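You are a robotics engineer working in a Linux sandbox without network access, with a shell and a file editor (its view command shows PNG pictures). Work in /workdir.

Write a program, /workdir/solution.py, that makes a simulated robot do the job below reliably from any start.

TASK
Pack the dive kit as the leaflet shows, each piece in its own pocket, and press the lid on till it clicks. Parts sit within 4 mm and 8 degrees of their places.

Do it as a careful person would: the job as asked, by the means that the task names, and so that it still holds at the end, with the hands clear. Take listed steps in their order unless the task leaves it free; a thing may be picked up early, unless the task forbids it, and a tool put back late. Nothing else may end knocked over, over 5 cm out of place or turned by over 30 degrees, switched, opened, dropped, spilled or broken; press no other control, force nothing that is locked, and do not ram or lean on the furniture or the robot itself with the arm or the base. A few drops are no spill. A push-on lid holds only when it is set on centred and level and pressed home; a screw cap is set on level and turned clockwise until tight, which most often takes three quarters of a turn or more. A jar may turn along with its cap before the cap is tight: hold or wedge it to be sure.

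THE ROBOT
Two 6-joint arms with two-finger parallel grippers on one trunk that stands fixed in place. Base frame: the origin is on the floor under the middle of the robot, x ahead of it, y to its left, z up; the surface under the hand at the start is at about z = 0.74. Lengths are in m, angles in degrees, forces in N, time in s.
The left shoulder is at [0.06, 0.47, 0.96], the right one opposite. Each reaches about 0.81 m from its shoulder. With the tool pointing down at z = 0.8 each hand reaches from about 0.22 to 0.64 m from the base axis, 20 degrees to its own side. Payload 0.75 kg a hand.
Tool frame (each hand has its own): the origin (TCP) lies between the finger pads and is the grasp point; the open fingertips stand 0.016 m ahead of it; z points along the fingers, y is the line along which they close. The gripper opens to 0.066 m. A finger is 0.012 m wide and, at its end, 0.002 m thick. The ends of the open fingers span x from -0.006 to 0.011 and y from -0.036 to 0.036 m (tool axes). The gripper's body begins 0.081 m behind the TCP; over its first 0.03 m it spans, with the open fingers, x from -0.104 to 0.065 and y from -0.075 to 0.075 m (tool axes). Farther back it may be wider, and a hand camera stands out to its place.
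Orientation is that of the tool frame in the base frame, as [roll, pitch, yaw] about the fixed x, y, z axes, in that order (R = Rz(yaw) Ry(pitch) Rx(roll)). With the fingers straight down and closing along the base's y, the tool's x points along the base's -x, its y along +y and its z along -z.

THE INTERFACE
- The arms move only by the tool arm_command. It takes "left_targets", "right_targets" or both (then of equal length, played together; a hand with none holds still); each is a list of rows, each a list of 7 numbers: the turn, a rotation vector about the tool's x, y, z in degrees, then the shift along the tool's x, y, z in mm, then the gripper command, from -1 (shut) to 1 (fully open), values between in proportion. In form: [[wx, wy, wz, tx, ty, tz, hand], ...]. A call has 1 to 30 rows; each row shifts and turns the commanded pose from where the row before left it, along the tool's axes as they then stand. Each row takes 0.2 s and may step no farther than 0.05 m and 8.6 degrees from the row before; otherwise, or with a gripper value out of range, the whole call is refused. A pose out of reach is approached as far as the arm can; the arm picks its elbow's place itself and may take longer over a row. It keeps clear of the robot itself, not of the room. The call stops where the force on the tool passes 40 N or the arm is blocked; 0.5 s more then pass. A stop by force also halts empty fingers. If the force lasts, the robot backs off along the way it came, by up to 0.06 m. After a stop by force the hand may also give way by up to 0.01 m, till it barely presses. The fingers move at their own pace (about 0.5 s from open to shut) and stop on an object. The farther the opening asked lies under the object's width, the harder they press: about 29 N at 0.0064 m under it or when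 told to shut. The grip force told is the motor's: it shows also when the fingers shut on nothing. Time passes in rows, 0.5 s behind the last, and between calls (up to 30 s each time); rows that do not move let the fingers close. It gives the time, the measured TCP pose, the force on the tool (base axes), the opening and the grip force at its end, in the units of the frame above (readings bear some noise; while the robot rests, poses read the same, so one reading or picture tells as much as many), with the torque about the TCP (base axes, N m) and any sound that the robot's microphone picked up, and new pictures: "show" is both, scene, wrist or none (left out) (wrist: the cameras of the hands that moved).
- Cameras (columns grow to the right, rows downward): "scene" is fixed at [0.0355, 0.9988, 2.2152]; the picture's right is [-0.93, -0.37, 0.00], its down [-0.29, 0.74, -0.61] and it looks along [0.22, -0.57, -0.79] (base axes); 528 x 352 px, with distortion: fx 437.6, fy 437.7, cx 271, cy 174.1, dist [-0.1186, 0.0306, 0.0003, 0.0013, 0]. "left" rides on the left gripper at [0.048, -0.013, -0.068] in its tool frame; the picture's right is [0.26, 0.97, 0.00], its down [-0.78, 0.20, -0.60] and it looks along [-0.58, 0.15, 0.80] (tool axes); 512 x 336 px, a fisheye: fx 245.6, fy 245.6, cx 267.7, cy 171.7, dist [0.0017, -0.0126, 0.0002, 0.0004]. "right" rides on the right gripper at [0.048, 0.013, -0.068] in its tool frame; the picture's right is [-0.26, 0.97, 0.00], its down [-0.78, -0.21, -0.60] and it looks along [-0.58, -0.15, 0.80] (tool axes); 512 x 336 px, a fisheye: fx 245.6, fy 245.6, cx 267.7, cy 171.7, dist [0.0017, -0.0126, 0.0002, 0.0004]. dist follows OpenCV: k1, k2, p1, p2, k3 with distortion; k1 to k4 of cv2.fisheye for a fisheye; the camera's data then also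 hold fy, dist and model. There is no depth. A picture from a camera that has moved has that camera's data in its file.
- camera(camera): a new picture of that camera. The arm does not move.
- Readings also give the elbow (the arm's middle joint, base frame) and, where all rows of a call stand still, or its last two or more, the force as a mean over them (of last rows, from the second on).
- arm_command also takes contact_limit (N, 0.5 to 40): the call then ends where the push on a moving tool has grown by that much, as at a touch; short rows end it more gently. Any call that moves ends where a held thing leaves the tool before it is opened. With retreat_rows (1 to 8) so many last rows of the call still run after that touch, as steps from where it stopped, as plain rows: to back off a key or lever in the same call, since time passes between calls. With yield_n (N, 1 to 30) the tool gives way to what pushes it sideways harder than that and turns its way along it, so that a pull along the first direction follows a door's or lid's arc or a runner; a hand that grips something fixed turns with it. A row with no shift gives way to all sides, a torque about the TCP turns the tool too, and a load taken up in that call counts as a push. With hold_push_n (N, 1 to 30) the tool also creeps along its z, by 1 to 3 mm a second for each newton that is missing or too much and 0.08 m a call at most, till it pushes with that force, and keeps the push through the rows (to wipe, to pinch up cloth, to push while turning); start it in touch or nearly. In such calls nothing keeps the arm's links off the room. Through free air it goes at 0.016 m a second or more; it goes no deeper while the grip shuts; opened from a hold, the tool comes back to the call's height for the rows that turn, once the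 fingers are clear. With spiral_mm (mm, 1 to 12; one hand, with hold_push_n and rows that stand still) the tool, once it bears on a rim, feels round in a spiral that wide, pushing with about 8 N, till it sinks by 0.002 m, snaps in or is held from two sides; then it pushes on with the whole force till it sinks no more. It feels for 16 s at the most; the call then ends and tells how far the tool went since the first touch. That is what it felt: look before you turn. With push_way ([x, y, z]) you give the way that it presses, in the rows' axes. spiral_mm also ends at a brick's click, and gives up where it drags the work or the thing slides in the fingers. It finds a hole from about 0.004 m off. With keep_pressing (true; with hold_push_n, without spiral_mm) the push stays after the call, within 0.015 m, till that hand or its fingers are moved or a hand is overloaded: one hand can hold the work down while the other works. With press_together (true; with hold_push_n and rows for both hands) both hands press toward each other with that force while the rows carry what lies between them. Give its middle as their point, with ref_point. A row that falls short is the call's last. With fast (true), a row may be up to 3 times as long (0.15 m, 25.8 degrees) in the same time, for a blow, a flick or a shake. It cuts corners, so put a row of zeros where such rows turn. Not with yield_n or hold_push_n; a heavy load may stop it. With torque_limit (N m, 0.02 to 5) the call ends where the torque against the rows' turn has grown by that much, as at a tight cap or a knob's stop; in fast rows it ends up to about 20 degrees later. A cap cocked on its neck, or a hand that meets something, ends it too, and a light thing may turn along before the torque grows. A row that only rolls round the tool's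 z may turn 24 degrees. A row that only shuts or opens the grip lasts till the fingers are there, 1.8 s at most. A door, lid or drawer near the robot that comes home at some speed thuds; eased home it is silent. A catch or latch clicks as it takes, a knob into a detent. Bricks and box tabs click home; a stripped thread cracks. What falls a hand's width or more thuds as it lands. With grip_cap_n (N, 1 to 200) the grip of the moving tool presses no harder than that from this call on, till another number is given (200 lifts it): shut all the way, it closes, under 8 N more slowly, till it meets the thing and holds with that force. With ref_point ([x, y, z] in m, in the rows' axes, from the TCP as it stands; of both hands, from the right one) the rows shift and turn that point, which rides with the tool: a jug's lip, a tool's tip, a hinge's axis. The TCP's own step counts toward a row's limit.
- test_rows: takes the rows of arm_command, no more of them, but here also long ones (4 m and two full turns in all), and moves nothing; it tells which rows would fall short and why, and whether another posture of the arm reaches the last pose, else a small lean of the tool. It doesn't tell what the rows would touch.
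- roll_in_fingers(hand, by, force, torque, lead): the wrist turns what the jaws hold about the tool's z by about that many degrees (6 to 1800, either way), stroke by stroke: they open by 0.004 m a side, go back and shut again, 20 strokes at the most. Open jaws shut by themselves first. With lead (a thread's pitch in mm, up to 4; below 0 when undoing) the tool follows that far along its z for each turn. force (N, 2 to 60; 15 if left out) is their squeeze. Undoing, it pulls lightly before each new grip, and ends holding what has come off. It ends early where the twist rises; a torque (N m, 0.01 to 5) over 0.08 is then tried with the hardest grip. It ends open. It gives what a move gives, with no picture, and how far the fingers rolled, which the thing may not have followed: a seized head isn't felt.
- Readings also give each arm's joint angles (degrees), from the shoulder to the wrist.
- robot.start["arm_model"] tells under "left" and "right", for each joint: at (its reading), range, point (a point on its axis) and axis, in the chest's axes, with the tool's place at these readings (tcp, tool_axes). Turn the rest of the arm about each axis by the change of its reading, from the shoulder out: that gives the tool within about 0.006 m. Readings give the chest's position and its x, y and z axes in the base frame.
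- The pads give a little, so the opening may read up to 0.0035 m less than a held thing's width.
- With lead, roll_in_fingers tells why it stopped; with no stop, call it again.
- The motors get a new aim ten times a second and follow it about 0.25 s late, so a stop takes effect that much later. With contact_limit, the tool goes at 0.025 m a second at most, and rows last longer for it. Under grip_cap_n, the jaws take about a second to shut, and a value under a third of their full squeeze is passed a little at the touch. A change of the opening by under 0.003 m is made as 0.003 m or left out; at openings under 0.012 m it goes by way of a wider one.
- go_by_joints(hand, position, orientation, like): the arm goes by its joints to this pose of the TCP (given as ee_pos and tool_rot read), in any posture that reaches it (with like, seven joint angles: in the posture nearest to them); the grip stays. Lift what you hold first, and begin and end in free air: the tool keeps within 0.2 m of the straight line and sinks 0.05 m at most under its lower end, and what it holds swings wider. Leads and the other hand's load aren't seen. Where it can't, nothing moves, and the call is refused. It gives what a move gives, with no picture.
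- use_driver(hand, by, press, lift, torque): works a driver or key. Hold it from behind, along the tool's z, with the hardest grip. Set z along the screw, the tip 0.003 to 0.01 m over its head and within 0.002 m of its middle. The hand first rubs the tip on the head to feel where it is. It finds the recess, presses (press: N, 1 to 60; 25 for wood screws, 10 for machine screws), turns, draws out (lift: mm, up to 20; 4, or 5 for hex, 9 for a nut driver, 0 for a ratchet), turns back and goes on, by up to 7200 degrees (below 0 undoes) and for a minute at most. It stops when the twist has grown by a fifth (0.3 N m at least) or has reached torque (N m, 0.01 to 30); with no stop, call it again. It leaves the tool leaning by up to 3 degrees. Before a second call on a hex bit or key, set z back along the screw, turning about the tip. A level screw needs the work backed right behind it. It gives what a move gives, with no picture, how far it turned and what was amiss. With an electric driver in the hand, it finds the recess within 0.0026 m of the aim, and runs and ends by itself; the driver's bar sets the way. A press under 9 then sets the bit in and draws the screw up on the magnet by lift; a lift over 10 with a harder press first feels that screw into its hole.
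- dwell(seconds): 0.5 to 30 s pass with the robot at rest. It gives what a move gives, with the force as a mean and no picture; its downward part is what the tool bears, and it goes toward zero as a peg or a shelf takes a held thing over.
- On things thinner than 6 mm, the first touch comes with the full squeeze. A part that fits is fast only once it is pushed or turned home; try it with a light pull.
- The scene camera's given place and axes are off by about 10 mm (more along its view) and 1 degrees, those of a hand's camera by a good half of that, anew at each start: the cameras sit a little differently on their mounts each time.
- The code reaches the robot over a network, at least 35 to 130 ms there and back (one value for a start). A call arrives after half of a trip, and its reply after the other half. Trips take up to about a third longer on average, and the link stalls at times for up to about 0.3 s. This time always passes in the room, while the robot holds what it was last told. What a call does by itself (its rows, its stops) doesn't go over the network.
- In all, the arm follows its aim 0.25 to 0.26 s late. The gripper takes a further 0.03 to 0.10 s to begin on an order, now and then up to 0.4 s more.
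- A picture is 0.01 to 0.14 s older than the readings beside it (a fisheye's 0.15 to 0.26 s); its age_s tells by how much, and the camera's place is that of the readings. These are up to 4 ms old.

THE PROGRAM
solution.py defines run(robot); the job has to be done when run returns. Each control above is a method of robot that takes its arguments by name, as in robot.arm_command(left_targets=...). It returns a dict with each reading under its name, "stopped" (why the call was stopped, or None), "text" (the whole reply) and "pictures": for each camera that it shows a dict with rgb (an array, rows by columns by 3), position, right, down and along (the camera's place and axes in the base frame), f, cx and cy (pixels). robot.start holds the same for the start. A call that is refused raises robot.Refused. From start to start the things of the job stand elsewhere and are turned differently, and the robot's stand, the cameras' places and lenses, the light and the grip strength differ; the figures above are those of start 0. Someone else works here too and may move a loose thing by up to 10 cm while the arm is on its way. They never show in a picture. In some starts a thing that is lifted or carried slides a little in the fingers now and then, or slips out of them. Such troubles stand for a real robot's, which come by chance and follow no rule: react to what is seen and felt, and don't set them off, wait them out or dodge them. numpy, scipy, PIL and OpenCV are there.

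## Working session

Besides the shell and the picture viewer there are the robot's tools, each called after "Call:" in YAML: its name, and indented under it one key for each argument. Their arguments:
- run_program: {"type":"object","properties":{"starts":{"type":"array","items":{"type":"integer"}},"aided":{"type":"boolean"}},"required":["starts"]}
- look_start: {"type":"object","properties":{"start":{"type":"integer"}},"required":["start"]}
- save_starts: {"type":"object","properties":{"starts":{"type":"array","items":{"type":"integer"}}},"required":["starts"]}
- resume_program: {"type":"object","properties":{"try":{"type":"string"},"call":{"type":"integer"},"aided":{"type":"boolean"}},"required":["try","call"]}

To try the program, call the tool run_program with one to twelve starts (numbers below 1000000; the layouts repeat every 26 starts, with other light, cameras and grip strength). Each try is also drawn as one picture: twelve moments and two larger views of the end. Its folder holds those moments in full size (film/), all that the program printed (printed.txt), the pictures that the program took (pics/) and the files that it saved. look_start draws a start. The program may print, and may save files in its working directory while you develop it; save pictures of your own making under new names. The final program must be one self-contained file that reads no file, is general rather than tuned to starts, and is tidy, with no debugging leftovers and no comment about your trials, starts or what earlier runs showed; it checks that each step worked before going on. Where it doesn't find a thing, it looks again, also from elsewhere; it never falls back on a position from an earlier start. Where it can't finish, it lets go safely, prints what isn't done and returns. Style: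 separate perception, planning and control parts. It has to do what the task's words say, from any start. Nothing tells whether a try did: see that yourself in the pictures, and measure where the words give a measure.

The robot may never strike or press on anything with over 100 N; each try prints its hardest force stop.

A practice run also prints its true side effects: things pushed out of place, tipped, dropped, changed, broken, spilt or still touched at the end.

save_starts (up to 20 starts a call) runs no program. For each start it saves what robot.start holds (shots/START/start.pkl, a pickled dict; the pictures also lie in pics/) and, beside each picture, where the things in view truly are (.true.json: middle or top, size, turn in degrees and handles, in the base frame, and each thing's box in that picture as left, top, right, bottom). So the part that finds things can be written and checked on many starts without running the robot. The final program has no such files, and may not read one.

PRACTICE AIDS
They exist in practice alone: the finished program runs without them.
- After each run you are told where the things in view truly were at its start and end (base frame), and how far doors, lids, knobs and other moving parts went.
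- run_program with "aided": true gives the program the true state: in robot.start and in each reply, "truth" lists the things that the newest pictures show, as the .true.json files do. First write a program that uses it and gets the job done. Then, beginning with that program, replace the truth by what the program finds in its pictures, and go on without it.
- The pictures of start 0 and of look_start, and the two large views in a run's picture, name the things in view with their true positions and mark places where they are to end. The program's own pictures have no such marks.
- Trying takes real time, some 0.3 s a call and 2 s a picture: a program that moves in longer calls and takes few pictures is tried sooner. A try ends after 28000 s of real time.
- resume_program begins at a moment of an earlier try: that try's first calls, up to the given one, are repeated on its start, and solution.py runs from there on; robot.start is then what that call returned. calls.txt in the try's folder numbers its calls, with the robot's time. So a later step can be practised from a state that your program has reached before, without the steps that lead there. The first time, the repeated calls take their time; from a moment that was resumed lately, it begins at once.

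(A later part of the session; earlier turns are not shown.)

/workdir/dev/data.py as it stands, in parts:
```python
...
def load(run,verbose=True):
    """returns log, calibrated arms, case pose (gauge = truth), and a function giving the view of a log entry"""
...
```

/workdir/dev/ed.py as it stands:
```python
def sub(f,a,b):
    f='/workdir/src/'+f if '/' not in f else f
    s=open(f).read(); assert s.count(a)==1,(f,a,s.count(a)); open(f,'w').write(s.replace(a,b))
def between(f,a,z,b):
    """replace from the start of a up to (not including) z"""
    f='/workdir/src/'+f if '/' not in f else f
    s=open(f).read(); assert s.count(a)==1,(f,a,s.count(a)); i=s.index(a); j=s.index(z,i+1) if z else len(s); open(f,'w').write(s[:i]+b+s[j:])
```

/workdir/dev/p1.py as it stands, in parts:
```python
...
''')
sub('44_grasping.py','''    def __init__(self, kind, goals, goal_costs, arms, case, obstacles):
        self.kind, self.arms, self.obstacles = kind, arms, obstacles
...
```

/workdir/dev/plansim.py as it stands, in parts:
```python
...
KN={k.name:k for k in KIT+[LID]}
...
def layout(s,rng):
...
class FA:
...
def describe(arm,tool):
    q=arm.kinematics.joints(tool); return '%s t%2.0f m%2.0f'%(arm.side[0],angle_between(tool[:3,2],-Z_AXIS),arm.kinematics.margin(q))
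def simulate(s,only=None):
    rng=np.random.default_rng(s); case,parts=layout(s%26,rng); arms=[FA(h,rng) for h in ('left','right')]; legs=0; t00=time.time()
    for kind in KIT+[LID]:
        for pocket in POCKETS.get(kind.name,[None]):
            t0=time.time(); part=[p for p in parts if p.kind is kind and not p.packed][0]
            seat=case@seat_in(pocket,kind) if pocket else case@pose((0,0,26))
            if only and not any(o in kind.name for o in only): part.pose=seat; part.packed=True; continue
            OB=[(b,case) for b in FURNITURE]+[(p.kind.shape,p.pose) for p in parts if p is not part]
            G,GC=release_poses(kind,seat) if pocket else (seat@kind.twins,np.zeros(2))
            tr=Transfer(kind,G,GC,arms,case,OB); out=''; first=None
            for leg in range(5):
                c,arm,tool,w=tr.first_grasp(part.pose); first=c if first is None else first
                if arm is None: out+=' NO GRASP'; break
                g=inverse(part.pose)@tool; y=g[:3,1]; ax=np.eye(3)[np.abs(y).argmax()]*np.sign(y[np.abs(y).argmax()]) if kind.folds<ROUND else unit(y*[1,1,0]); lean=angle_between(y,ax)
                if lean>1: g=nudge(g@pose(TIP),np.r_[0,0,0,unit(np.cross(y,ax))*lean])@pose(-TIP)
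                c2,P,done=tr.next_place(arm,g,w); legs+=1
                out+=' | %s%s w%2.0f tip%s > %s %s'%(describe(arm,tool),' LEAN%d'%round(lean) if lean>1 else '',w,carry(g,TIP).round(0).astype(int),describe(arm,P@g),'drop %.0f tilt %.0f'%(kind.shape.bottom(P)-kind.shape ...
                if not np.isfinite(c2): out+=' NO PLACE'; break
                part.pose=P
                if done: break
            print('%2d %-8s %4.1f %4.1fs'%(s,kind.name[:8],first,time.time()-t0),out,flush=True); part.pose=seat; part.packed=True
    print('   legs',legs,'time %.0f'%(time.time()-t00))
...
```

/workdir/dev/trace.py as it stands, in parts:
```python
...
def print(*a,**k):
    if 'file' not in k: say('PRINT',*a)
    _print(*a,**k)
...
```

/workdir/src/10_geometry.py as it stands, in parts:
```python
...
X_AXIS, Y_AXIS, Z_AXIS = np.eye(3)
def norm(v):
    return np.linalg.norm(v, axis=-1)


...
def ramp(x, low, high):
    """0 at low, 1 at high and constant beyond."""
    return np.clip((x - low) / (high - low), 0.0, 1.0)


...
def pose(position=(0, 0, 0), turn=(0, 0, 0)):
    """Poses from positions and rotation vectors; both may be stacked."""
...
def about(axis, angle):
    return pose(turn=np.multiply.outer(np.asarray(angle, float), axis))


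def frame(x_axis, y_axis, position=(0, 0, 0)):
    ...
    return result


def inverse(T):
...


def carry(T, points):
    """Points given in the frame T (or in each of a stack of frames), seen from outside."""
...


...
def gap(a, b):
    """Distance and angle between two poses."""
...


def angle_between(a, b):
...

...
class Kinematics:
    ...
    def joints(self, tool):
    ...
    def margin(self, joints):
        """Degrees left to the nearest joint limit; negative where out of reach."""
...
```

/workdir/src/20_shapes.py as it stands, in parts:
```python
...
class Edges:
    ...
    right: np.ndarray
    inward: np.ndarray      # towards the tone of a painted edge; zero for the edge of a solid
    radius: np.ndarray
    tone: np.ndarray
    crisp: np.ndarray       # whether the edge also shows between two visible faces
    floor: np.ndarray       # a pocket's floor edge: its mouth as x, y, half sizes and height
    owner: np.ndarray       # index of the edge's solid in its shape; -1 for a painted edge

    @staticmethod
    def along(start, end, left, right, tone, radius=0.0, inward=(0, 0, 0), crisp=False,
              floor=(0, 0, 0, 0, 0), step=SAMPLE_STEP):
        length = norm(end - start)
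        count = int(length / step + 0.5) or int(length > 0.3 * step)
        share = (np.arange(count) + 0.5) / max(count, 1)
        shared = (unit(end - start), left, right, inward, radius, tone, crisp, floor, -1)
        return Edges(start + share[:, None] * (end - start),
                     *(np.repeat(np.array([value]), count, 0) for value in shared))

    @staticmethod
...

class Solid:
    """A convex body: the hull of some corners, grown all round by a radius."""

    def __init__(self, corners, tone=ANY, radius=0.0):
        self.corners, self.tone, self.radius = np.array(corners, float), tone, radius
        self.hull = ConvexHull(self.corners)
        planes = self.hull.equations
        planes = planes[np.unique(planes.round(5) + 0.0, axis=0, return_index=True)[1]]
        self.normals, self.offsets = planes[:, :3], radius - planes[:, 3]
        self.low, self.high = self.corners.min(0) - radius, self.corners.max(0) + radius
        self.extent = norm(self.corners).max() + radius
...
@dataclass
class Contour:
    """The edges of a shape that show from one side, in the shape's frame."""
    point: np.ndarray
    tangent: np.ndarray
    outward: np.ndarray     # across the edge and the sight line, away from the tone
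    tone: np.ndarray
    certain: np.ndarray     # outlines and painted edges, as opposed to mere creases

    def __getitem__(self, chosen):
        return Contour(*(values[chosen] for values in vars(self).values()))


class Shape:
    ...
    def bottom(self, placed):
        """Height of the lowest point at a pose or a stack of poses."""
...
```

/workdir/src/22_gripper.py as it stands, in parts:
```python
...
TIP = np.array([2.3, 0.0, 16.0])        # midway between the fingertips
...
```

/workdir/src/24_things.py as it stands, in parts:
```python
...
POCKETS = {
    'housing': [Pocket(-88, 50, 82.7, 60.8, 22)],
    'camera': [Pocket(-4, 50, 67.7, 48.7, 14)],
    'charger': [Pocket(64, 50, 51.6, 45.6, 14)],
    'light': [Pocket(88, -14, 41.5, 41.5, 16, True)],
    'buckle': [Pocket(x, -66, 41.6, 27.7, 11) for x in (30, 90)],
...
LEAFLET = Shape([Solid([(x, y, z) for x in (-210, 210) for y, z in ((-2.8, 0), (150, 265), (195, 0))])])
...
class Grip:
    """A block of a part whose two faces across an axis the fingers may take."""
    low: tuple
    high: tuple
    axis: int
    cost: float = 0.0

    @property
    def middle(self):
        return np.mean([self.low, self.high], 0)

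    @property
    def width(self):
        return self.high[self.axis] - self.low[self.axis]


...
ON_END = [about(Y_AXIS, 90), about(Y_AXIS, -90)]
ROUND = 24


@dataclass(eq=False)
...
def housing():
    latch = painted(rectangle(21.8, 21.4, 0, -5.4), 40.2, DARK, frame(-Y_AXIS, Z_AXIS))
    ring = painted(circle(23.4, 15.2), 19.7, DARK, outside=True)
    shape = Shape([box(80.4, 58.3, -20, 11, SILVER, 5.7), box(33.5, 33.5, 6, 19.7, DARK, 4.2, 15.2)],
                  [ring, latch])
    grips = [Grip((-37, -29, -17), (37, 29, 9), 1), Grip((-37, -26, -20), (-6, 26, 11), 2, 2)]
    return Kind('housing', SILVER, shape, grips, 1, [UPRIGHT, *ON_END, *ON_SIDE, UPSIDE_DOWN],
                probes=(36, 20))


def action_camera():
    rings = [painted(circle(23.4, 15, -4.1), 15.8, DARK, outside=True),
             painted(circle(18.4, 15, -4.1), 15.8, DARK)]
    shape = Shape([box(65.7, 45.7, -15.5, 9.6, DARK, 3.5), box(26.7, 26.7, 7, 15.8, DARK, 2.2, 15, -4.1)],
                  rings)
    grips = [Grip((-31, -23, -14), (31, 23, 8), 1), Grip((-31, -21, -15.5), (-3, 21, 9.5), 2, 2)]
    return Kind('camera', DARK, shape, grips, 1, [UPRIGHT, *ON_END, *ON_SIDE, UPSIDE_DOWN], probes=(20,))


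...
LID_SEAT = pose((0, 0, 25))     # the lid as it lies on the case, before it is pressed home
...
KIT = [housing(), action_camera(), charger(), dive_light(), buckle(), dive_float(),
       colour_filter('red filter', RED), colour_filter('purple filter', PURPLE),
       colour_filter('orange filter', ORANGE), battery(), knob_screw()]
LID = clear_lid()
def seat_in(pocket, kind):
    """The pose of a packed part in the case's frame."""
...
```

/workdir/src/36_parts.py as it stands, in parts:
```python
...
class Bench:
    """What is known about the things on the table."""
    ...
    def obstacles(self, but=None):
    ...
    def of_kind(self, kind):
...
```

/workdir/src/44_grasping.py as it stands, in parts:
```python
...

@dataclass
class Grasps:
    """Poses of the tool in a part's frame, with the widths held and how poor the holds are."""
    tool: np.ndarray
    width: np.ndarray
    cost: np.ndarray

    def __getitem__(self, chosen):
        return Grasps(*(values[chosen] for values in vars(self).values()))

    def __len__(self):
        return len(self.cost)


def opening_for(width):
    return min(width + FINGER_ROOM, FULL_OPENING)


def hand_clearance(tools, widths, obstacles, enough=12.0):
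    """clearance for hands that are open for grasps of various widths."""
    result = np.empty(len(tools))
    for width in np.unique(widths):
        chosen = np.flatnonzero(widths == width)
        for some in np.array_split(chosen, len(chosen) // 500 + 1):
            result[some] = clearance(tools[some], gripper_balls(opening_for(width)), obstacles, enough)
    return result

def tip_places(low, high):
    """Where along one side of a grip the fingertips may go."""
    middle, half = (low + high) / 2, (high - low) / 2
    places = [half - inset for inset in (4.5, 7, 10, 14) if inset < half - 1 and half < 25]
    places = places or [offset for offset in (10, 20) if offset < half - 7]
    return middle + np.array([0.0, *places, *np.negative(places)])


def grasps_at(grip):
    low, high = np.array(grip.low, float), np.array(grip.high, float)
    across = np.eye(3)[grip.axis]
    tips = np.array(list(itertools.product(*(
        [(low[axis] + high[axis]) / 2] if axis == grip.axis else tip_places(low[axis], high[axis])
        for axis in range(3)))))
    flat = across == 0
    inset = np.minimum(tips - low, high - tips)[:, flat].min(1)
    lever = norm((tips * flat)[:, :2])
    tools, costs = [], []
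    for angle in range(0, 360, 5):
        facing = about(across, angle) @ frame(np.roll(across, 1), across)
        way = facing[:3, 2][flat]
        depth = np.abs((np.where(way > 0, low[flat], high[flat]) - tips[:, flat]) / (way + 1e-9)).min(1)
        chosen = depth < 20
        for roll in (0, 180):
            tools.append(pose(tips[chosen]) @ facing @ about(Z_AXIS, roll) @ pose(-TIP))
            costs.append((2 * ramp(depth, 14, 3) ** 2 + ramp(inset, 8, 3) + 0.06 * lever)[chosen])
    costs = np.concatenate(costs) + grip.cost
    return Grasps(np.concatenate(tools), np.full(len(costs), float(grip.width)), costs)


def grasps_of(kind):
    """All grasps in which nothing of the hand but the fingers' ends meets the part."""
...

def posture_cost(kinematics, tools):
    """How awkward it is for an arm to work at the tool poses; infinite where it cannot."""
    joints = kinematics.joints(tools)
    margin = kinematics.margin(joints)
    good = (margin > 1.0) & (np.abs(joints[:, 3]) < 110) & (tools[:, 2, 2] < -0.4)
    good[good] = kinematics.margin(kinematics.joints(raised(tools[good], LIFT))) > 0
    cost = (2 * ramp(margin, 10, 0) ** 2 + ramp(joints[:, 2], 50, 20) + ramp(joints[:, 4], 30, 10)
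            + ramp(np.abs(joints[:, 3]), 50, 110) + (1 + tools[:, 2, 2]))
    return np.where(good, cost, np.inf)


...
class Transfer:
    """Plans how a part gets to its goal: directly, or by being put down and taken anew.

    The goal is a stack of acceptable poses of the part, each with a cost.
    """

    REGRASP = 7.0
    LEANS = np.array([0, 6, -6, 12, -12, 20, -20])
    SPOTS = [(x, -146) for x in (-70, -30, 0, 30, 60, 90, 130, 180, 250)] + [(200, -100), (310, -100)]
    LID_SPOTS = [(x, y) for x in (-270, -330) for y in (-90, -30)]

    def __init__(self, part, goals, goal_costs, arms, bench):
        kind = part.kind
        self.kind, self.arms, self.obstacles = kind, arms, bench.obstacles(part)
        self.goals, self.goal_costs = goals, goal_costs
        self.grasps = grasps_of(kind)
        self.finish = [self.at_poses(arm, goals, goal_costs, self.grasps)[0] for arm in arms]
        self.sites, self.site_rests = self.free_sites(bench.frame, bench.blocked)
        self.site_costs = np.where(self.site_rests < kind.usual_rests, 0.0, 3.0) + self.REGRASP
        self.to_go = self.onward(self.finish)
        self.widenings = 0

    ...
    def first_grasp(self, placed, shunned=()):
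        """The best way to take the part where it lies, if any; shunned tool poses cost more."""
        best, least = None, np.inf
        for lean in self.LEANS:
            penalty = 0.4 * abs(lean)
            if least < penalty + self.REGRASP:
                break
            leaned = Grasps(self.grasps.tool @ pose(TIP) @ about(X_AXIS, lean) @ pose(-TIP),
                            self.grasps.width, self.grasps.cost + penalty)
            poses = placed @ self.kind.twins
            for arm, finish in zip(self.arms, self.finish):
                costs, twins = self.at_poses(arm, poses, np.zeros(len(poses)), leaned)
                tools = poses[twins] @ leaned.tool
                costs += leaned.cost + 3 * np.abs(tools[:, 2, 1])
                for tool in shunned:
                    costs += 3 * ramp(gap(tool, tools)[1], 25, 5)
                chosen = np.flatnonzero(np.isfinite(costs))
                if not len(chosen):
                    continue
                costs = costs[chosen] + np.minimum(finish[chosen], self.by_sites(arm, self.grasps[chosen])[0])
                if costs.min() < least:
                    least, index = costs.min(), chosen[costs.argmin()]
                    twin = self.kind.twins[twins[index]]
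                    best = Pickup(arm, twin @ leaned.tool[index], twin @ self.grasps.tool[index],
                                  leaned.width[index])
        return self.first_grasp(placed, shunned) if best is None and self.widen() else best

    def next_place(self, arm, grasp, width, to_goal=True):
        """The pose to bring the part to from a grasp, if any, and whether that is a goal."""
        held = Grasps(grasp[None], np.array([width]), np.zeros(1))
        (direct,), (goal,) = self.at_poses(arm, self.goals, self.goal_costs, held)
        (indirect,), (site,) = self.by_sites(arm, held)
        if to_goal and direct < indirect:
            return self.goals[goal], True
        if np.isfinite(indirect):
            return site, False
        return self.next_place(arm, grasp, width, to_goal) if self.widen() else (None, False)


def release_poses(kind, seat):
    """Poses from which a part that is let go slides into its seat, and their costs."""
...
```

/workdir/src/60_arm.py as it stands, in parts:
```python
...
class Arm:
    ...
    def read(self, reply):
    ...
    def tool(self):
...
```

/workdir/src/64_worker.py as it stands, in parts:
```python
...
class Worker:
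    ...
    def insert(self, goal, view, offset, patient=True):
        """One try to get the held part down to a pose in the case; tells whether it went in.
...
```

```bash
cd /workdir/dev; cat > p2.py <<'EOF'
from ed import *
sub('24_things.py','''    cost: float = 0.0

    @property
    def middle''','''    cost: float = 0.0
    room: float = 1.5       # the least distance of the open fingers from the rest of the part

    @property
    def middle''')
sub('24_things.py','''    grips = [Grip((-37, -29, -17), (37, 29, 9), 1), Grip((-37, -26, -20), (-6, 26, 11), 2, 2)]
''','''    grips = [Grip((-37, -29, -17), (37, 29, 9), 1), Grip((-37, -26, -20), (-6, 26, 11), 2, 2),
             Grip((-1.5, -7, 11), (31.9, 7, 17.4), 0, LENS_GRIP_COST, -0.5)]
''')
sub('24_things.py','''    grips = [Grip((-31, -23, -14), (31, 23, 8), 1), Grip((-31, -21, -15.5), (-3, 21, 9.5), 2, 2)]
''','''    grips = [Grip((-31, -23, -14), (31, 23, 8), 1), Grip((-31, -21, -15.5), (-3, 21, 9.5), 2, 2),
             Grip((1.7, -8, 9.4), (28.3, 2, 15), 0, LENS_GRIP_COST, -0.7)]
''')
sub('24_things.py','ROUND = 24\n','ROUND = 24\nLENS_GRIP_COST = 9.0\n')
sub('44_grasping.py','''    width: np.ndarray
    cost: np.ndarray

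''','''    width: np.ndarray
    cost: np.ndarray
    depth: np.ndarray       # how far the fingertips reach over the faces that they hold

''')
between('44_grasping.py','''    def __len__(self):
        return len(self.cost)''','def opening_for','''    def __len__(self):
        return len(self.cost)

    def leaned(self, angle):
        """The same with the fingers askew, so that one of them reaches less far."""
        depth = self.depth - self.width / 2 * abs(np.tan(np.radians(angle)))
        cost = self.cost + 0.4 * abs(angle) + shallowness(depth) - shallowness(self.depth)
        return Grasps(self.tool @ pose(TIP) @ about(X_AXIS, angle) @ pose(-TIP), self.width,
                      np.where(depth >= np.minimum(self.depth, 4.5), cost, np.inf), depth)


def shallowness(depth):
    return 2 * ramp(depth, 14, 3) ** 2


''')
between('44_grasping.py','def grasps_at(grip):','def posture_cost','''def grasps_at(grip, shape):
    """The grasps at a grip in which nothing of the hand but the fingers' ends meets the part."""
    low, high = np.array(grip.low, float), np.array(grip.high, float)
    across = np.eye(3)[grip.axis]
    tips = np.array(list(itertools.product(*(
        [grip.middle[axis]] if axis == grip.axis else tip_places(low[axis], high[axis])
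        for axis in range(3)))))
    flat = across == 0
    inset = np.minimum(tips - low, high - tips)[:, flat].min(1)
    lever = norm((tips * flat)[:, :2])
    found = []
    for angle, roll in itertools.product(range(0, 360, 5), (0, 180)):
        facing = about(across, angle) @ frame(np.roll(across, 1), across) @ about(Z_AXIS, roll)
        way = facing[:3, 2][flat]
        behind = np.where(way > 0, low[flat], high[flat]) - tips[:, flat]
        depth = np.abs(behind / (way + 1e-9)).min(1)
        cost = grip.cost + shallowness(depth) + ramp(inset, 8, 3) + 0.06 * lever
        widths = np.full(len(tips), float(grip.width))
        found.append(Grasps(pose(tips) @ facing @ pose(-TIP), widths, cost, depth)[depth < 24])
    grasps = Grasps.join(found)
    return grasps[hand_clearance(grasps.tool, grasps.width, [(shape, np.eye(4))]) > grip.room]


''')
sub('44_grasping.py','''@dataclass
class Grasps:''','''@dataclass
class Grasps(Columns):''')
sub('44_grasping.py','''    def __getitem__(self, chosen):
        return Grasps(*(values[chosen] for values in vars(self).values()))

''','')
sub('20_shapes.py','''@dataclass
class Edges:''','''class Columns:
    """A record of arrays of equal length, whose rows can be chosen and joined."""

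    @classmethod
    def join(cls, pieces):
        return cls(*map(np.concatenate, zip(*(vars(piece).values() for piece in pieces))))

    def __getitem__(self, chosen):
        return type(self)(*(values[chosen] for values in vars(self).values()))


@dataclass
class Edges(Columns):''')
between('20_shapes.py','''
    @staticmethod
    def join(pieces):''','\n\nclass Solid','')
sub('20_shapes.py','class Contour:','class Contour(Columns):')
sub('20_shapes.py','''
    def __getitem__(self, chosen):
        return Contour(*(values[chosen] for values in vars(self).values()))
''','')
sub('44_grasping.py','self.grasps = grasps_of(kind)','self.grasps = Grasps.join(grasps_at(grip, kind.shape) for grip in kind.grips)')
sub('44_grasping.py','''ramp(joints[:, 2], 50, 20) + ramp(joints[:, 4], 30, 10)
''','''ramp(joints[:, 4], 30, 10)
            + ramp(joints[:, 2], 55, 25) + 4 * ramp(joints[:, 2], 42, 22) ** 2
''')
between('44_grasping.py','''            penalty = 0.4 * abs(lean)''','''            poses = placed @ self.kind.twins''','''            leaned = self.grasps.leaned(lean)
            if least < leaned.cost.min() + self.REGRASP:
                continue
''')
sub('44_grasping.py','''np.array([0, 6, -6, 12, -12, 20, -20])''','''(0, 6, -6, 12, -12, 18, -18, 26, -26, 34, -34)''')
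sub('44_grasping.py','Grasps(grasp[None], np.array([width]), np.zeros(1))','Grasps(grasp[None], np.array([width]), np.zeros(1), np.zeros(1))')
EOF
python p2.py
python - <<'EOF'
s=open('/workdir/dev/plansim.py').read()
i=s.index('def simulate')
s=s[:i]+'''def simulate(s,only=None,leaf=(90,222,0)):
    rng=np.random.default_rng(s); case,parts=layout(s%26,rng); arms=[FA(h,rng) for h in ('left','right')]; legs=0; t00=time.time()
    b=Bench(case); b.parts=parts; b.leaflet=(LEAFLET,case@pose((*leaf[:2],-48),(0,0,leaf[2])))
    for kind in KIT+[LID]:
        for pocket in POCKETS.get(kind.name,[None]):
            seat=case@(seat_in(pocket,kind) if pocket else LID_SEAT)
            t0=time.time(); part=min([p for p in parts if p.kind is kind and not p.packed],key=lambda p:gap(p.pose,seat)[0])
            if only and not any(o in kind.name for o in only): part.pose=seat; part.packed=True; continue
            out=''
            for leg in range(5):
                tr=Transfer(part,*release_poses(kind,seat),arms,b); pk=tr.first_grasp(part.pose)
                if pk is None: out+=' NO GRASP'; break
                arm,g,w=pk.arm,pk.grasp,pk.width; lean=gap(pk.tool,g)[1]
                P,done=tr.next_place(arm,g,w); legs+=1
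                if P is None: out+=' NO PLACE'; break
                out+=' | %s%s w%2.0f tip%s > %s %s'%(describe(arm,part.pose@pk.tool),' LEAN%d'%round(lean) if lean>1 else '',w,carry(g,TIP).round(0).astype(int),describe(arm,P@g),'drop %.0f tilt %.0f'%(kind.shape.bottom(P)-kind.shape.bottom(seat),angle_between(P[:3,2],Z_AXIS)) if done else str(carry(inverse(case),P[:3,3])[:2].round(0))+'z%.0f'%P[2,2])
                part.pose=P
                if done: break
            print('%2d %-8s %4.1fs'%(s,kind.name[:8],time.time()-t0),out,flush=True); part.pose=seat; part.packed=True
    if not only: print('   legs',legs,'time %.0f'%(time.time()-t00))
if __name__=='__main__':
    for s in eval(sys.argv[1]): simulate(s,sys.argv[2:])
'''
s=s.replace("return '%s t%2.0f m%2.0f'%(arm.side[0],angle_between(tool[:3,2],-Z_AXIS),arm.kinematics.margin(q))","return '%s t%2.0f m%2.0f e%2.0f'%(arm.side[0],angle_between(tool[:3,2],-Z_AXIS),arm.kinematics.margin(q),q[2])")
open('/workdir/dev/plansim.py','w').write(s)
EOF
cd /workdir; (timeout 570 python dev/plansim.py "range(0,26,2)" housing camera > /tmp/a.txt 2>&1 &) ; timeout 570 python dev/plansim.py "range(1,26,2)" housing camera > /tmp/b.txt 2>&1; sleep 5; sort -n /tmp/a.txt /tmp/b.txt | cut -c1-220
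```

```text
                                             ~~~~~~^^^^^^^^^^
                                ~~~~~~~~^^^^^^^^^^^^^^^^
                              ~~~~~~~~~~~~~~~~~~~~~~~~~~~~~~~~~~~~~~~~~~~~~~~~~~~~~~~~~~~~~~~~~~~~~~~~~~~~~~~~~~^^^
    def kind_of(name): return [k for n,k in KN.items() if n in name and not (n=='light' and 'dive' not in name)][0]
    for s in eval(sys.argv[1]): simulate(s,sys.argv[2:])
    k=kind_of(name); P=pose(c,(0,0,yaw))
    rng=np.random.default_rng(s); case,parts=layout(s%26,rng); arms=[FA(h,rng) for h in ('left','right')]; legs=0; t00=time.time()
  File "/workdir/dev/plansim.py", line 11, in layout
  File "/workdir/dev/plansim.py", line 31, in simulate
  File "/workdir/dev/plansim.py", line 4, in kind_of
  File "/workdir/dev/plansim.py", line 51, in <module>
 0 camera    3.0s  | r t15 m16 e60 w46 tip[ 0  0 -3] > r t15 m35 e98 [ 180. -146.]z1 | l t45 m10 e60 w46 tip[0 0 1] > l t45 m 7 e47 drop 6 tilt 0
 0 housing   4.1s  | r t30 m 6 e43 w58 tip[ 0  0 -4] > r t30 m32 e96 [ 180. -146.]z1 | l t40 m 9 e55 w58 tip[0 0 2] > l t40 m15 e63 drop 6 tilt 0
IndexError: list index out of range
Traceback (most recent call last):
10 camera    3.5s  | r t15 m15 e71 w46 tip[ 0  0 -3] > r t15 m17 e61 [  90. -146.]z1 | l t35 m 8 e88 w46 tip[-10   0   1] > l t35 m 5 e44 drop 6 tilt 0
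10 housing   1.9s  | l t20 m15 e63 w58 tip[10  0  2] > l t20 m 9 e47 drop 6 tilt 0
11 camera    1.9s  | r t35 m 2 e90 w46 tip[20  0  1] > r t36 m 4 e36 drop 6 tilt 10
11 housing   4.1s  | r t25 m12 e54 w58 tip[0 0 2] > r t25 m18 e66 [ -30. -146.]z1 | l t20 m25 e92 w58 tip[0 0 2] > l t20 m15 e47 drop 6 tilt 0
12 camera   18.8s  NO GRASP
12 housing   3.0s  | r t19 m 2 e41 LEAN12 w58 tip[ 0  0 -7] > r t15 m34 e107 [ 180. -146.]z1 | l t45 m 5 e45 w58 tip[-20   0   2] > l t45 m15 e60 drop 6 tilt 0
13 camera    5.4s  | r t10 m13 e57 w46 tip[ 0  0 -3] > r t15 m21 e104 [  60. -146.]z1 | r t25 m14 e65 w46 tip[0 0 1] > r t25 m10 e46 drop 6 tilt 0
13 housing   2.5s  | r t55 m 8 e63 w58 tip[20  0  2] > r t55 m 7 e54 drop 9 tilt 0
14 camera    3.5s  | r t25 m24 e81 w46 tip[ 0  0 -3] > r t25 m 9 e56 [ -70. -146.]z1 | l t35 m 6 e55 w46 tip[-10   0   1] > l t35 m 4 e46 drop 6 tilt 0
14 housing   3.6s  | r t25 m10 e49 w58 tip[0 0 2] > r t25 m22 e74 [   0. -146.]z1 | l t20 m27 e91 w58 tip[0 0 2] > l t20 m10 e53 drop 6 tilt 0
15 camera    3.5s  | r t 0 m11 e50 w46 tip[ 0  0 -3] > r t 0 m 6 e39 [  30. -146.]z1 | l t45 m 8 e99 w46 tip[-20   0   1] > l t46 m 2 e42 drop 6 tilt 10
15 housing   3.4s  | r t35 m 5 e42 w58 tip[-10   0   2] > r t55 m13 e63 [  30. -146.]z0 | l t40 m23 e85 w58 tip[0 0 4] > l t50 m 2 e43 drop 6 tilt 0
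17 camera    2.1s  | r t10 m 8 e49 w46 tip[0 0 1] > r t14 m 8 e42 drop 6 tilt 10
17 housing   1.9s  | r t30 m13 e93 w58 tip[10  0  2] > r t31 m 4 e39 drop 9 tilt 10
19 camera    3.6s  | r t15 m16 e63 w46 tip[ 0  0 -3] > r t15 m15 e62 [ 130. -146.]z1 | l t40 m 9 e72 w46 tip[-20   0   1] > l t41 m 6 e39 drop 6 tilt 10
19 housing   3.0s  | r t40 m11 e60 w58 tip[ 0  0 -1] > r t50 m10 e60 [  30. -146.]z0 | l t35 m24 e82 w58 tip[0 0 4] > l t55 m 5 e45 drop 6 tilt 0
21 camera    1.2s  | r t41 m 9 e62 w46 tip[20  0  1] > r t45 m 2 e44 drop 6 tilt 7
21 housing   3.7s  | r t15 m 7 e49 w58 tip[ 0  0 -1] > r t15 m10 e54 [ -30. -146.]z1 | l t15 m18 e62 w58 tip[ 0  0 -1] > l t15 m12 e46 drop 9 tilt 0
23 camera   23.6s  NO GRASP
23 housing   2.7s  | r t50 m 6 e50 w58 tip[20  0  2] > r t51 m 2 e36 drop 9 tilt 10
25 camera    4.4s  | r t14 m20 e68 w46 tip[ 0  0 -3] > r t25 m25 e86 [ 130. -146.]z1 | l t35 m 9 e64 w46 tip[0 0 1] > l t35 m 9 e48 drop 6 tilt 0
25 housing   3.9s  | r t 0 m17 e59 w58 tip[ 0  0 -4] > r t 0 m30 e86 [  60. -146.]z1 | l t15 m14 e58 w58 tip[ 0  0 -1] > l t15 m13 e52 drop 9 tilt 0
```

```bash
cd /workdir; grep -A4 LEAN runs/*/trace.txt | cut -c1-190 | head -40; awk '/^--- .*16$/,/^--- .*17$/' alltrue.txt | cut -c1-100; for s in 1 7; do grep -c "" runs/021_start$s/trace.txt; done; grep -h "lower left\|insert\|spiral\|==" runs/021_start[1357]/trace.txt | awk '/==/{k=$3; printf "\n%s:", k} /lower left/{printf " %s", $4} /insert/{printf " [%s]", $3} /spiral/{printf " S"}' | sort | cut -c1-150 | grep -v check
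```

```text
--- start 16
  black knob screw   [0.424, -0.2, 0.761] yaw   -68.0 tilt  90 z [0.748, 0.773] size [0.025, 0.025, 
  black knob screw   [0.485, -0.603, 0.762] yaw     6.0 tilt 180 z [0.74, 0.785] size [0.025, 0.025,
  blue buckle        [0.417, -0.372, 0.761] yaw   132.0 tilt   0 z [0.748, 0.774] size [0.04, 0.026,
  blue buckle        [0.417, -0.069, 0.761] yaw   -99.0 tilt   0 z [0.748, 0.774] size [0.04, 0.026,
  clear case lid     [0.631, 0.338, 0.778] yaw   179.0 tilt   2 z [0.74, 0.816] size [0.286, 0.196, 
  green dive light   [0.364, -0.464, 0.76] yaw  -173.0 tilt  18 z [0.738, 0.782] size [0.04, 0.04, 0
  kit camera         [0.715, -0.307, 0.762] yaw    70.0 tilt  12 z [0.74, 0.784] size [0.066, 0.046,
  orange filter      [0.55, -0.18, 0.774] yaw     0.0 tilt   0 z [0.752, 0.796] size [0.052, 0.01, 0
  purple filter      [0.55, -0.24, 0.774] yaw     0.0 tilt   0 z [0.752, 0.796] size [0.052, 0.01, 0
  red filter         [0.55, -0.21, 0.774] yaw     0.0 tilt   0 z [0.752, 0.796] size [0.052, 0.01, 0
  silver housing     [0.686, -0.189, 0.768] yaw  -154.0 tilt   0 z [0.748, 0.788] size [0.08, 0.058,
  slotted holder     [0.55, -0.263, 0.756] yaw   -90.0 tilt   0 z [0.748, 0.764] size [0.21, 0.07, 0
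  twin charger       [0.729, -0.413, 0.758] yaw  -116.0 tilt   9 z [0.74, 0.777] size [0.05, 0.044, 
  white battery      [0.55, -0.345, 0.769] yaw     0.0 tilt   0 z [0.752, 0.786] size [0.032, 0.011,
  white battery      [0.55, -0.315, 0.769] yaw     0.0 tilt   0 z [0.752, 0.786] size [0.032, 0.011,
  yellow float       [0.376, -0.204, 0.762] yaw    88.0 tilt   0 z [0.748, 0.776] size [0.11, 0.028,
--- start 17
284
280

battery: -1.2 [True]
battery: -3.3 [True]
battery: 0.0 -2.8 [True]
battery: 0.3 [True]
battery: 0.5 15.3 -2.7 [True]
battery: 0.6 [True]
battery: 0.9 [True]
battery: 1.4 [True]
battery: 17.0 -1.7 [True]
battery: 18.5 19.1 S 1.0 [True]
battery: 19.0 0.9 [True]
battery: 6.1 [False] -3.1 [True]
buckle: 0.2 [True]
buckle: 0.3 [True]
buckle: 0.6 [True]
buckle: 0.7 [True]
buckle: 0.8 [True]
buckle: 0.9 [True]
buckle: 10.6 0.7 [True]
buckle: 2.9 [True]
camera: 0.7 [True]
camera: 1.3 -2.2 [True]
camera: 1.4 3.0 -1.9 [True]
camera: 7.8 -1.6 [True]
charger: -0.1 [True]
charger: 0.4 [True]
charger: 0.5 [True]
charger: 0.6 [True]
float: -0.3 [True]
float: -1.2 [True]
float: -2.7 [True]
float: 5.6 12.3 S -0.9 [True]
housing:
housing:
housing:
housing:
housing:
housing:
housing:
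housing:
housing: -0.0 1.8 -0.5 [True]
housing: 2.5 -1.2 [True]
lid: 0.9 [True] 0.7
lid: 1.0 [True] 1.4
light: 0.1 [True]
light: 0.5 [True]
light: 2.4 [True]
light: 3.1 [True]
orange: 0.2 0.3 [True]
orange: 0.4 0.2 [True]
orange: 0.4 1.0 [True]
orange: 0.7 0.8 [True]
purple: -0.0 0.2 [True]
purple: 0.0 0.7 [True]
purple: 0.7 -1.0 [True]
purple: 5.2 -0.7 [True]
red: -0.4 0.5 [True]
red: 0.4 -3.3 [True]
red: 0.6 26.8 0.2 [True]
red: 0.7 0.1 [True]
screw: 0.2 0.8 [True]
screw: 0.2 12.0 2.1 [True]
screw: 0.6 1.6 [True]
screw: 0.8 2.2 [True]
screw: 0.8 [True]
screw: 0.9 [True]
screw: 1.0 12.2 2.3 [True]
screw: 1.0 [True]
```

```bash
cd /workdir; python - <<'EOF'
import sys; sys.path.insert(0,'dev')
from ed import *
sub('/workdir/dev/plansim.py',"        if on:\n","        if on and 'holder' not in l and '[' in l:\n")
sub('44_grasping.py','''    places = places or [offset for offset in (10, 20) if offset < half - 7]
''','''    places = places or [offset for offset in (10, 20) if offset < half - 7] or [half / 2] * (half < 4)
''')
EOF
cat > dev/v3.py <<'EOF'
from plansim import *
for s in (12,23):
    rng=np.random.default_rng(s); case,parts=layout(s,rng); arms=[FA(h,rng) for h in ('left','right')]
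    b=Bench(case); b.parts=parts; b.leaflet=(LEAFLET,case@pose((90,222,-48)))
    part=b.of_kind(KN['camera'])[0]; arm=arms[1]; G=Grasps.join(grasps_at(g,part.kind.shape) for g in part.kind.grips)
    print(s,carry(inverse(case),part.pose[:3,3]),len(G))
    for lean in Transfer.LEANS[:7]:
        L=G.leaned(lean); T=part.pose@L.tool; c=posture_cost(arm.kinematics,T)+L.cost; ok=np.isfinite(c)
        if ok.any():
            names=['table','board','wall','trunk','cradle','rack','block','case','leaflet']+[p.kind.name for p in parts if p is not part]
            rooms={nm:int((hand_clearance(T[ok],G.width[ok],[o])<=1).sum()) for nm,o in zip(names,b.obstacles(part))}
            print('  lean',lean,ok.sum(),np.unique(G.width[ok],return_counts=True),{k:v for k,v in rooms.items() if v},'all',(hand_clearance(T[ok],G.width[ok],b.obstacles(part))>1).sum(),'elbow max',np.nanmax(arm.kinematics.joints(T[ok])[:,2]).round())
        else: print('  lean',lean,0)
EOF
cd dev; python v3.py
```

```text
Traceback (most recent call last):
  File "/workdir/dev/v3.py", line 5, in <module>
    part=b.of_kind(KN['camera'])[0]; arm=arms[1]; G=Grasps.join(grasps_at(g,part.kind.shape) for g in part.kind.grips)
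                                                    ~~~~~~~~~~~^^^^^^^^^^^^^^^^^^^^^^^^^^^^^^^^^^^^^^^^^^^^^^^^^^^^^^^
  File "/workdir/src/20_shapes.py", line 16, in join
    return cls(*map(np.concatenate, zip(*(vars(piece).values() for piece in pieces))))
                                    ~~~^^^^^^^^^^^^^^^^^^^^^^^^^^^^^^^^^^^^^^^^^^^^^
  File "/workdir/src/20_shapes.py", line 16, in <genexpr>
    return cls(*map(np.concatenate, zip(*(vars(piece).values() for piece in pieces))))
                                                                            ^^^^^^
  File "/workdir/dev/v3.py", line 5, in <genexpr>
    part=b.of_kind(KN['camera'])[0]; arm=arms[1]; G=Grasps.join(grasps_at(g,part.kind.shape) for g in part.kind.grips)
                                                                ~~~~~~~~~^^^^^^^^^^^^^^^^^^^
  File "/workdir/src/44_grasping.py", line 60, in grasps_at
    tips = np.array(list(itertools.product(*(
                         ~~~~~~~~~~~~~~~~~^^^
  File "/workdir/src/44_grasping.py", line 61, in <genexpr>
    [grip.middle[axis]] if axis == grip.axis else tip_places(low[axis], high[axis])
                                                  ~~~~~~~~~~^^^^^^^^^^^^^^^^^^^^^^^
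  File "/workdir/src/44_grasping.py", line 52, in tip_places
    places = places or [offset for offset in (10, 20) if offset < half - 7] or [half / 2] * (half < 4)
                                                                               ~~~~~~~~~~~^~~~~~~~~~~~
TypeError: can't multiply sequence by non-int of type 'numpy.bool'
```

```bash
cd /workdir; python - <<'EOF'
import sys; sys.path.insert(0,'dev')
from ed import *
between('44_grasping.py','    places = [half - inset','    return middle + np.array','''    if half < 4:
        places = [half / 2]
    elif half < 25:
        places = [half - inset for inset in (4.5, 7, 10, 14) if inset < half - 1]
    else:
        places = [offset for offset in (10, 20) if offset < half - 7]
''')
EOF
cd dev; python v3.py
```

```text
12 [310. 238. -33.] 7671
  lean 0 0
  lean 6 0
  lean -6 0
  lean 12 17 (array([46.]), array([17])) {'table': 11, 'board': 9, 'leaflet': 17, 'housing': 17} all 0 elbow max 59.0
  lean -12 19 (array([46.]), array([19])) {'table': 7, 'board': 3, 'leaflet': 19, 'housing': 19} all 0 elbow max 60.0
  lean 18 56 (array([46.]), array([56])) {'table': 43, 'board': 34, 'leaflet': 56, 'orange filter': 1, 'purple filter': 1, 'red filter': 1, 'housing': 47} all 0 elbow max 67.0
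  lean -18 57 (array([46.]), array([57])) {'table': 31, 'board': 18, 'leaflet': 57, 'orange filter': 1, 'purple filter': 1, 'red filter': 1, 'housing': 48} all 0 elbow max 67.0
23 [305. 262. -33.] 7671
  lean 0 78 (array([46.]), array([78])) {'table': 5, 'board': 12, 'leaflet': 78} all 0 elbow max 56.0
  lean 6 61 (array([46.]), array([61])) {'table': 12, 'board': 22, 'leaflet': 61} all 0 elbow max 64.0
  lean -6 78 (array([46.]), array([78])) {'table': 37, 'board': 40, 'leaflet': 78} all 0 elbow max 64.0
  lean 12 42 (array([46.]), array([42])) {'table': 24, 'board': 24, 'leaflet': 42, 'purple filter': 1, 'red filter': 1} all 0 elbow max 62.0
  lean -12 55 (array([46.]), array([55])) {'table': 40, 'board': 29, 'leaflet': 55, 'purple filter': 2, 'red filter': 2} all 0 elbow max 60.0
  lean 18 43 (array([46.]), array([43])) {'table': 33, 'board': 32, 'leaflet': 43} all 0 elbow max 65.0
  lean -18 39 (array([46.]), array([39])) {'table': 26, 'board': 14, 'leaflet': 39, 'orange filter': 1, 'purple filter': 1, 'red filter': 1} all 0 elbow max 63.0
```

```bash
cd /workdir; ls shots | tr '\n' ' '; ls shots/12/pics; python - <<'EOF'
import json,cv2,numpy as np,glob
T=json.load(open(glob.glob('/workdir/shots/12/pics/*scene.true.json')[0])); print([t['name'] for t in (T if isinstance(T,list) else T['things'])])
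ims=[cv2.imread(glob.glob(f'/workdir/shots/{s}/pics/*{c}.png')[0])[:336,:512] for s in (12,23) for c in ('scene','right')]
cv2.imwrite('/workdir/view/a.png',np.vstack([np.hstack(ims[:2]),np.hstack(ims[2:])]))
EOF
grep -h leaflet runs/*/trace.txt | sort | uniq -c | sort -rn | head -30
```

```text
0 1 10 11 12 13 14 15 16 17 18 19 2 20 21 22 23 24 25 3 4 5 6 7 8 9 000_left.json
000_left.png
000_left.true.json
000_right.json
000_right.png
000_right.true.json
000_scene.json
000_scene.png
000_scene.true.json
['silver housing', 'kit camera', 'twin charger', 'yellow float', 'green dive light', 'blue buckle', 'blue buckle', 'red filter', 'purple filter', 'orange filter', 'white battery', 'white battery', 'white battery', 'black knob screw', 'black knob screw', 'clear case lid']
      1   35 leaflet True [-37 240 -48] -10
      1   33 leaflet True [  9 213 -47] -4
      1   33 leaflet True [  2 238 -48] 6
      1   32 leaflet True [100 226 -48] -4
      1   32 leaflet True [-37 239 -48] -10
      1   32 leaflet True [ 92 232 -48] -10
      1   32 leaflet True [ 89 240 -47] 1
      1   32 leaflet True [ 71 238 -48] -8
      1   32 leaflet True [  2 238 -48] 5
      1   31 leaflet True [-37 240 -48] -10
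      1   31 leaflet True [ 71 238 -47] -8
      1   31 leaflet True [ 51 173 -47] 1
      1   30 leaflet True [ 73 214 -48] 3
      1   30 leaflet True [ 73 214 -47] 3
      1   30 leaflet True [ 51 173 -47] 1
```

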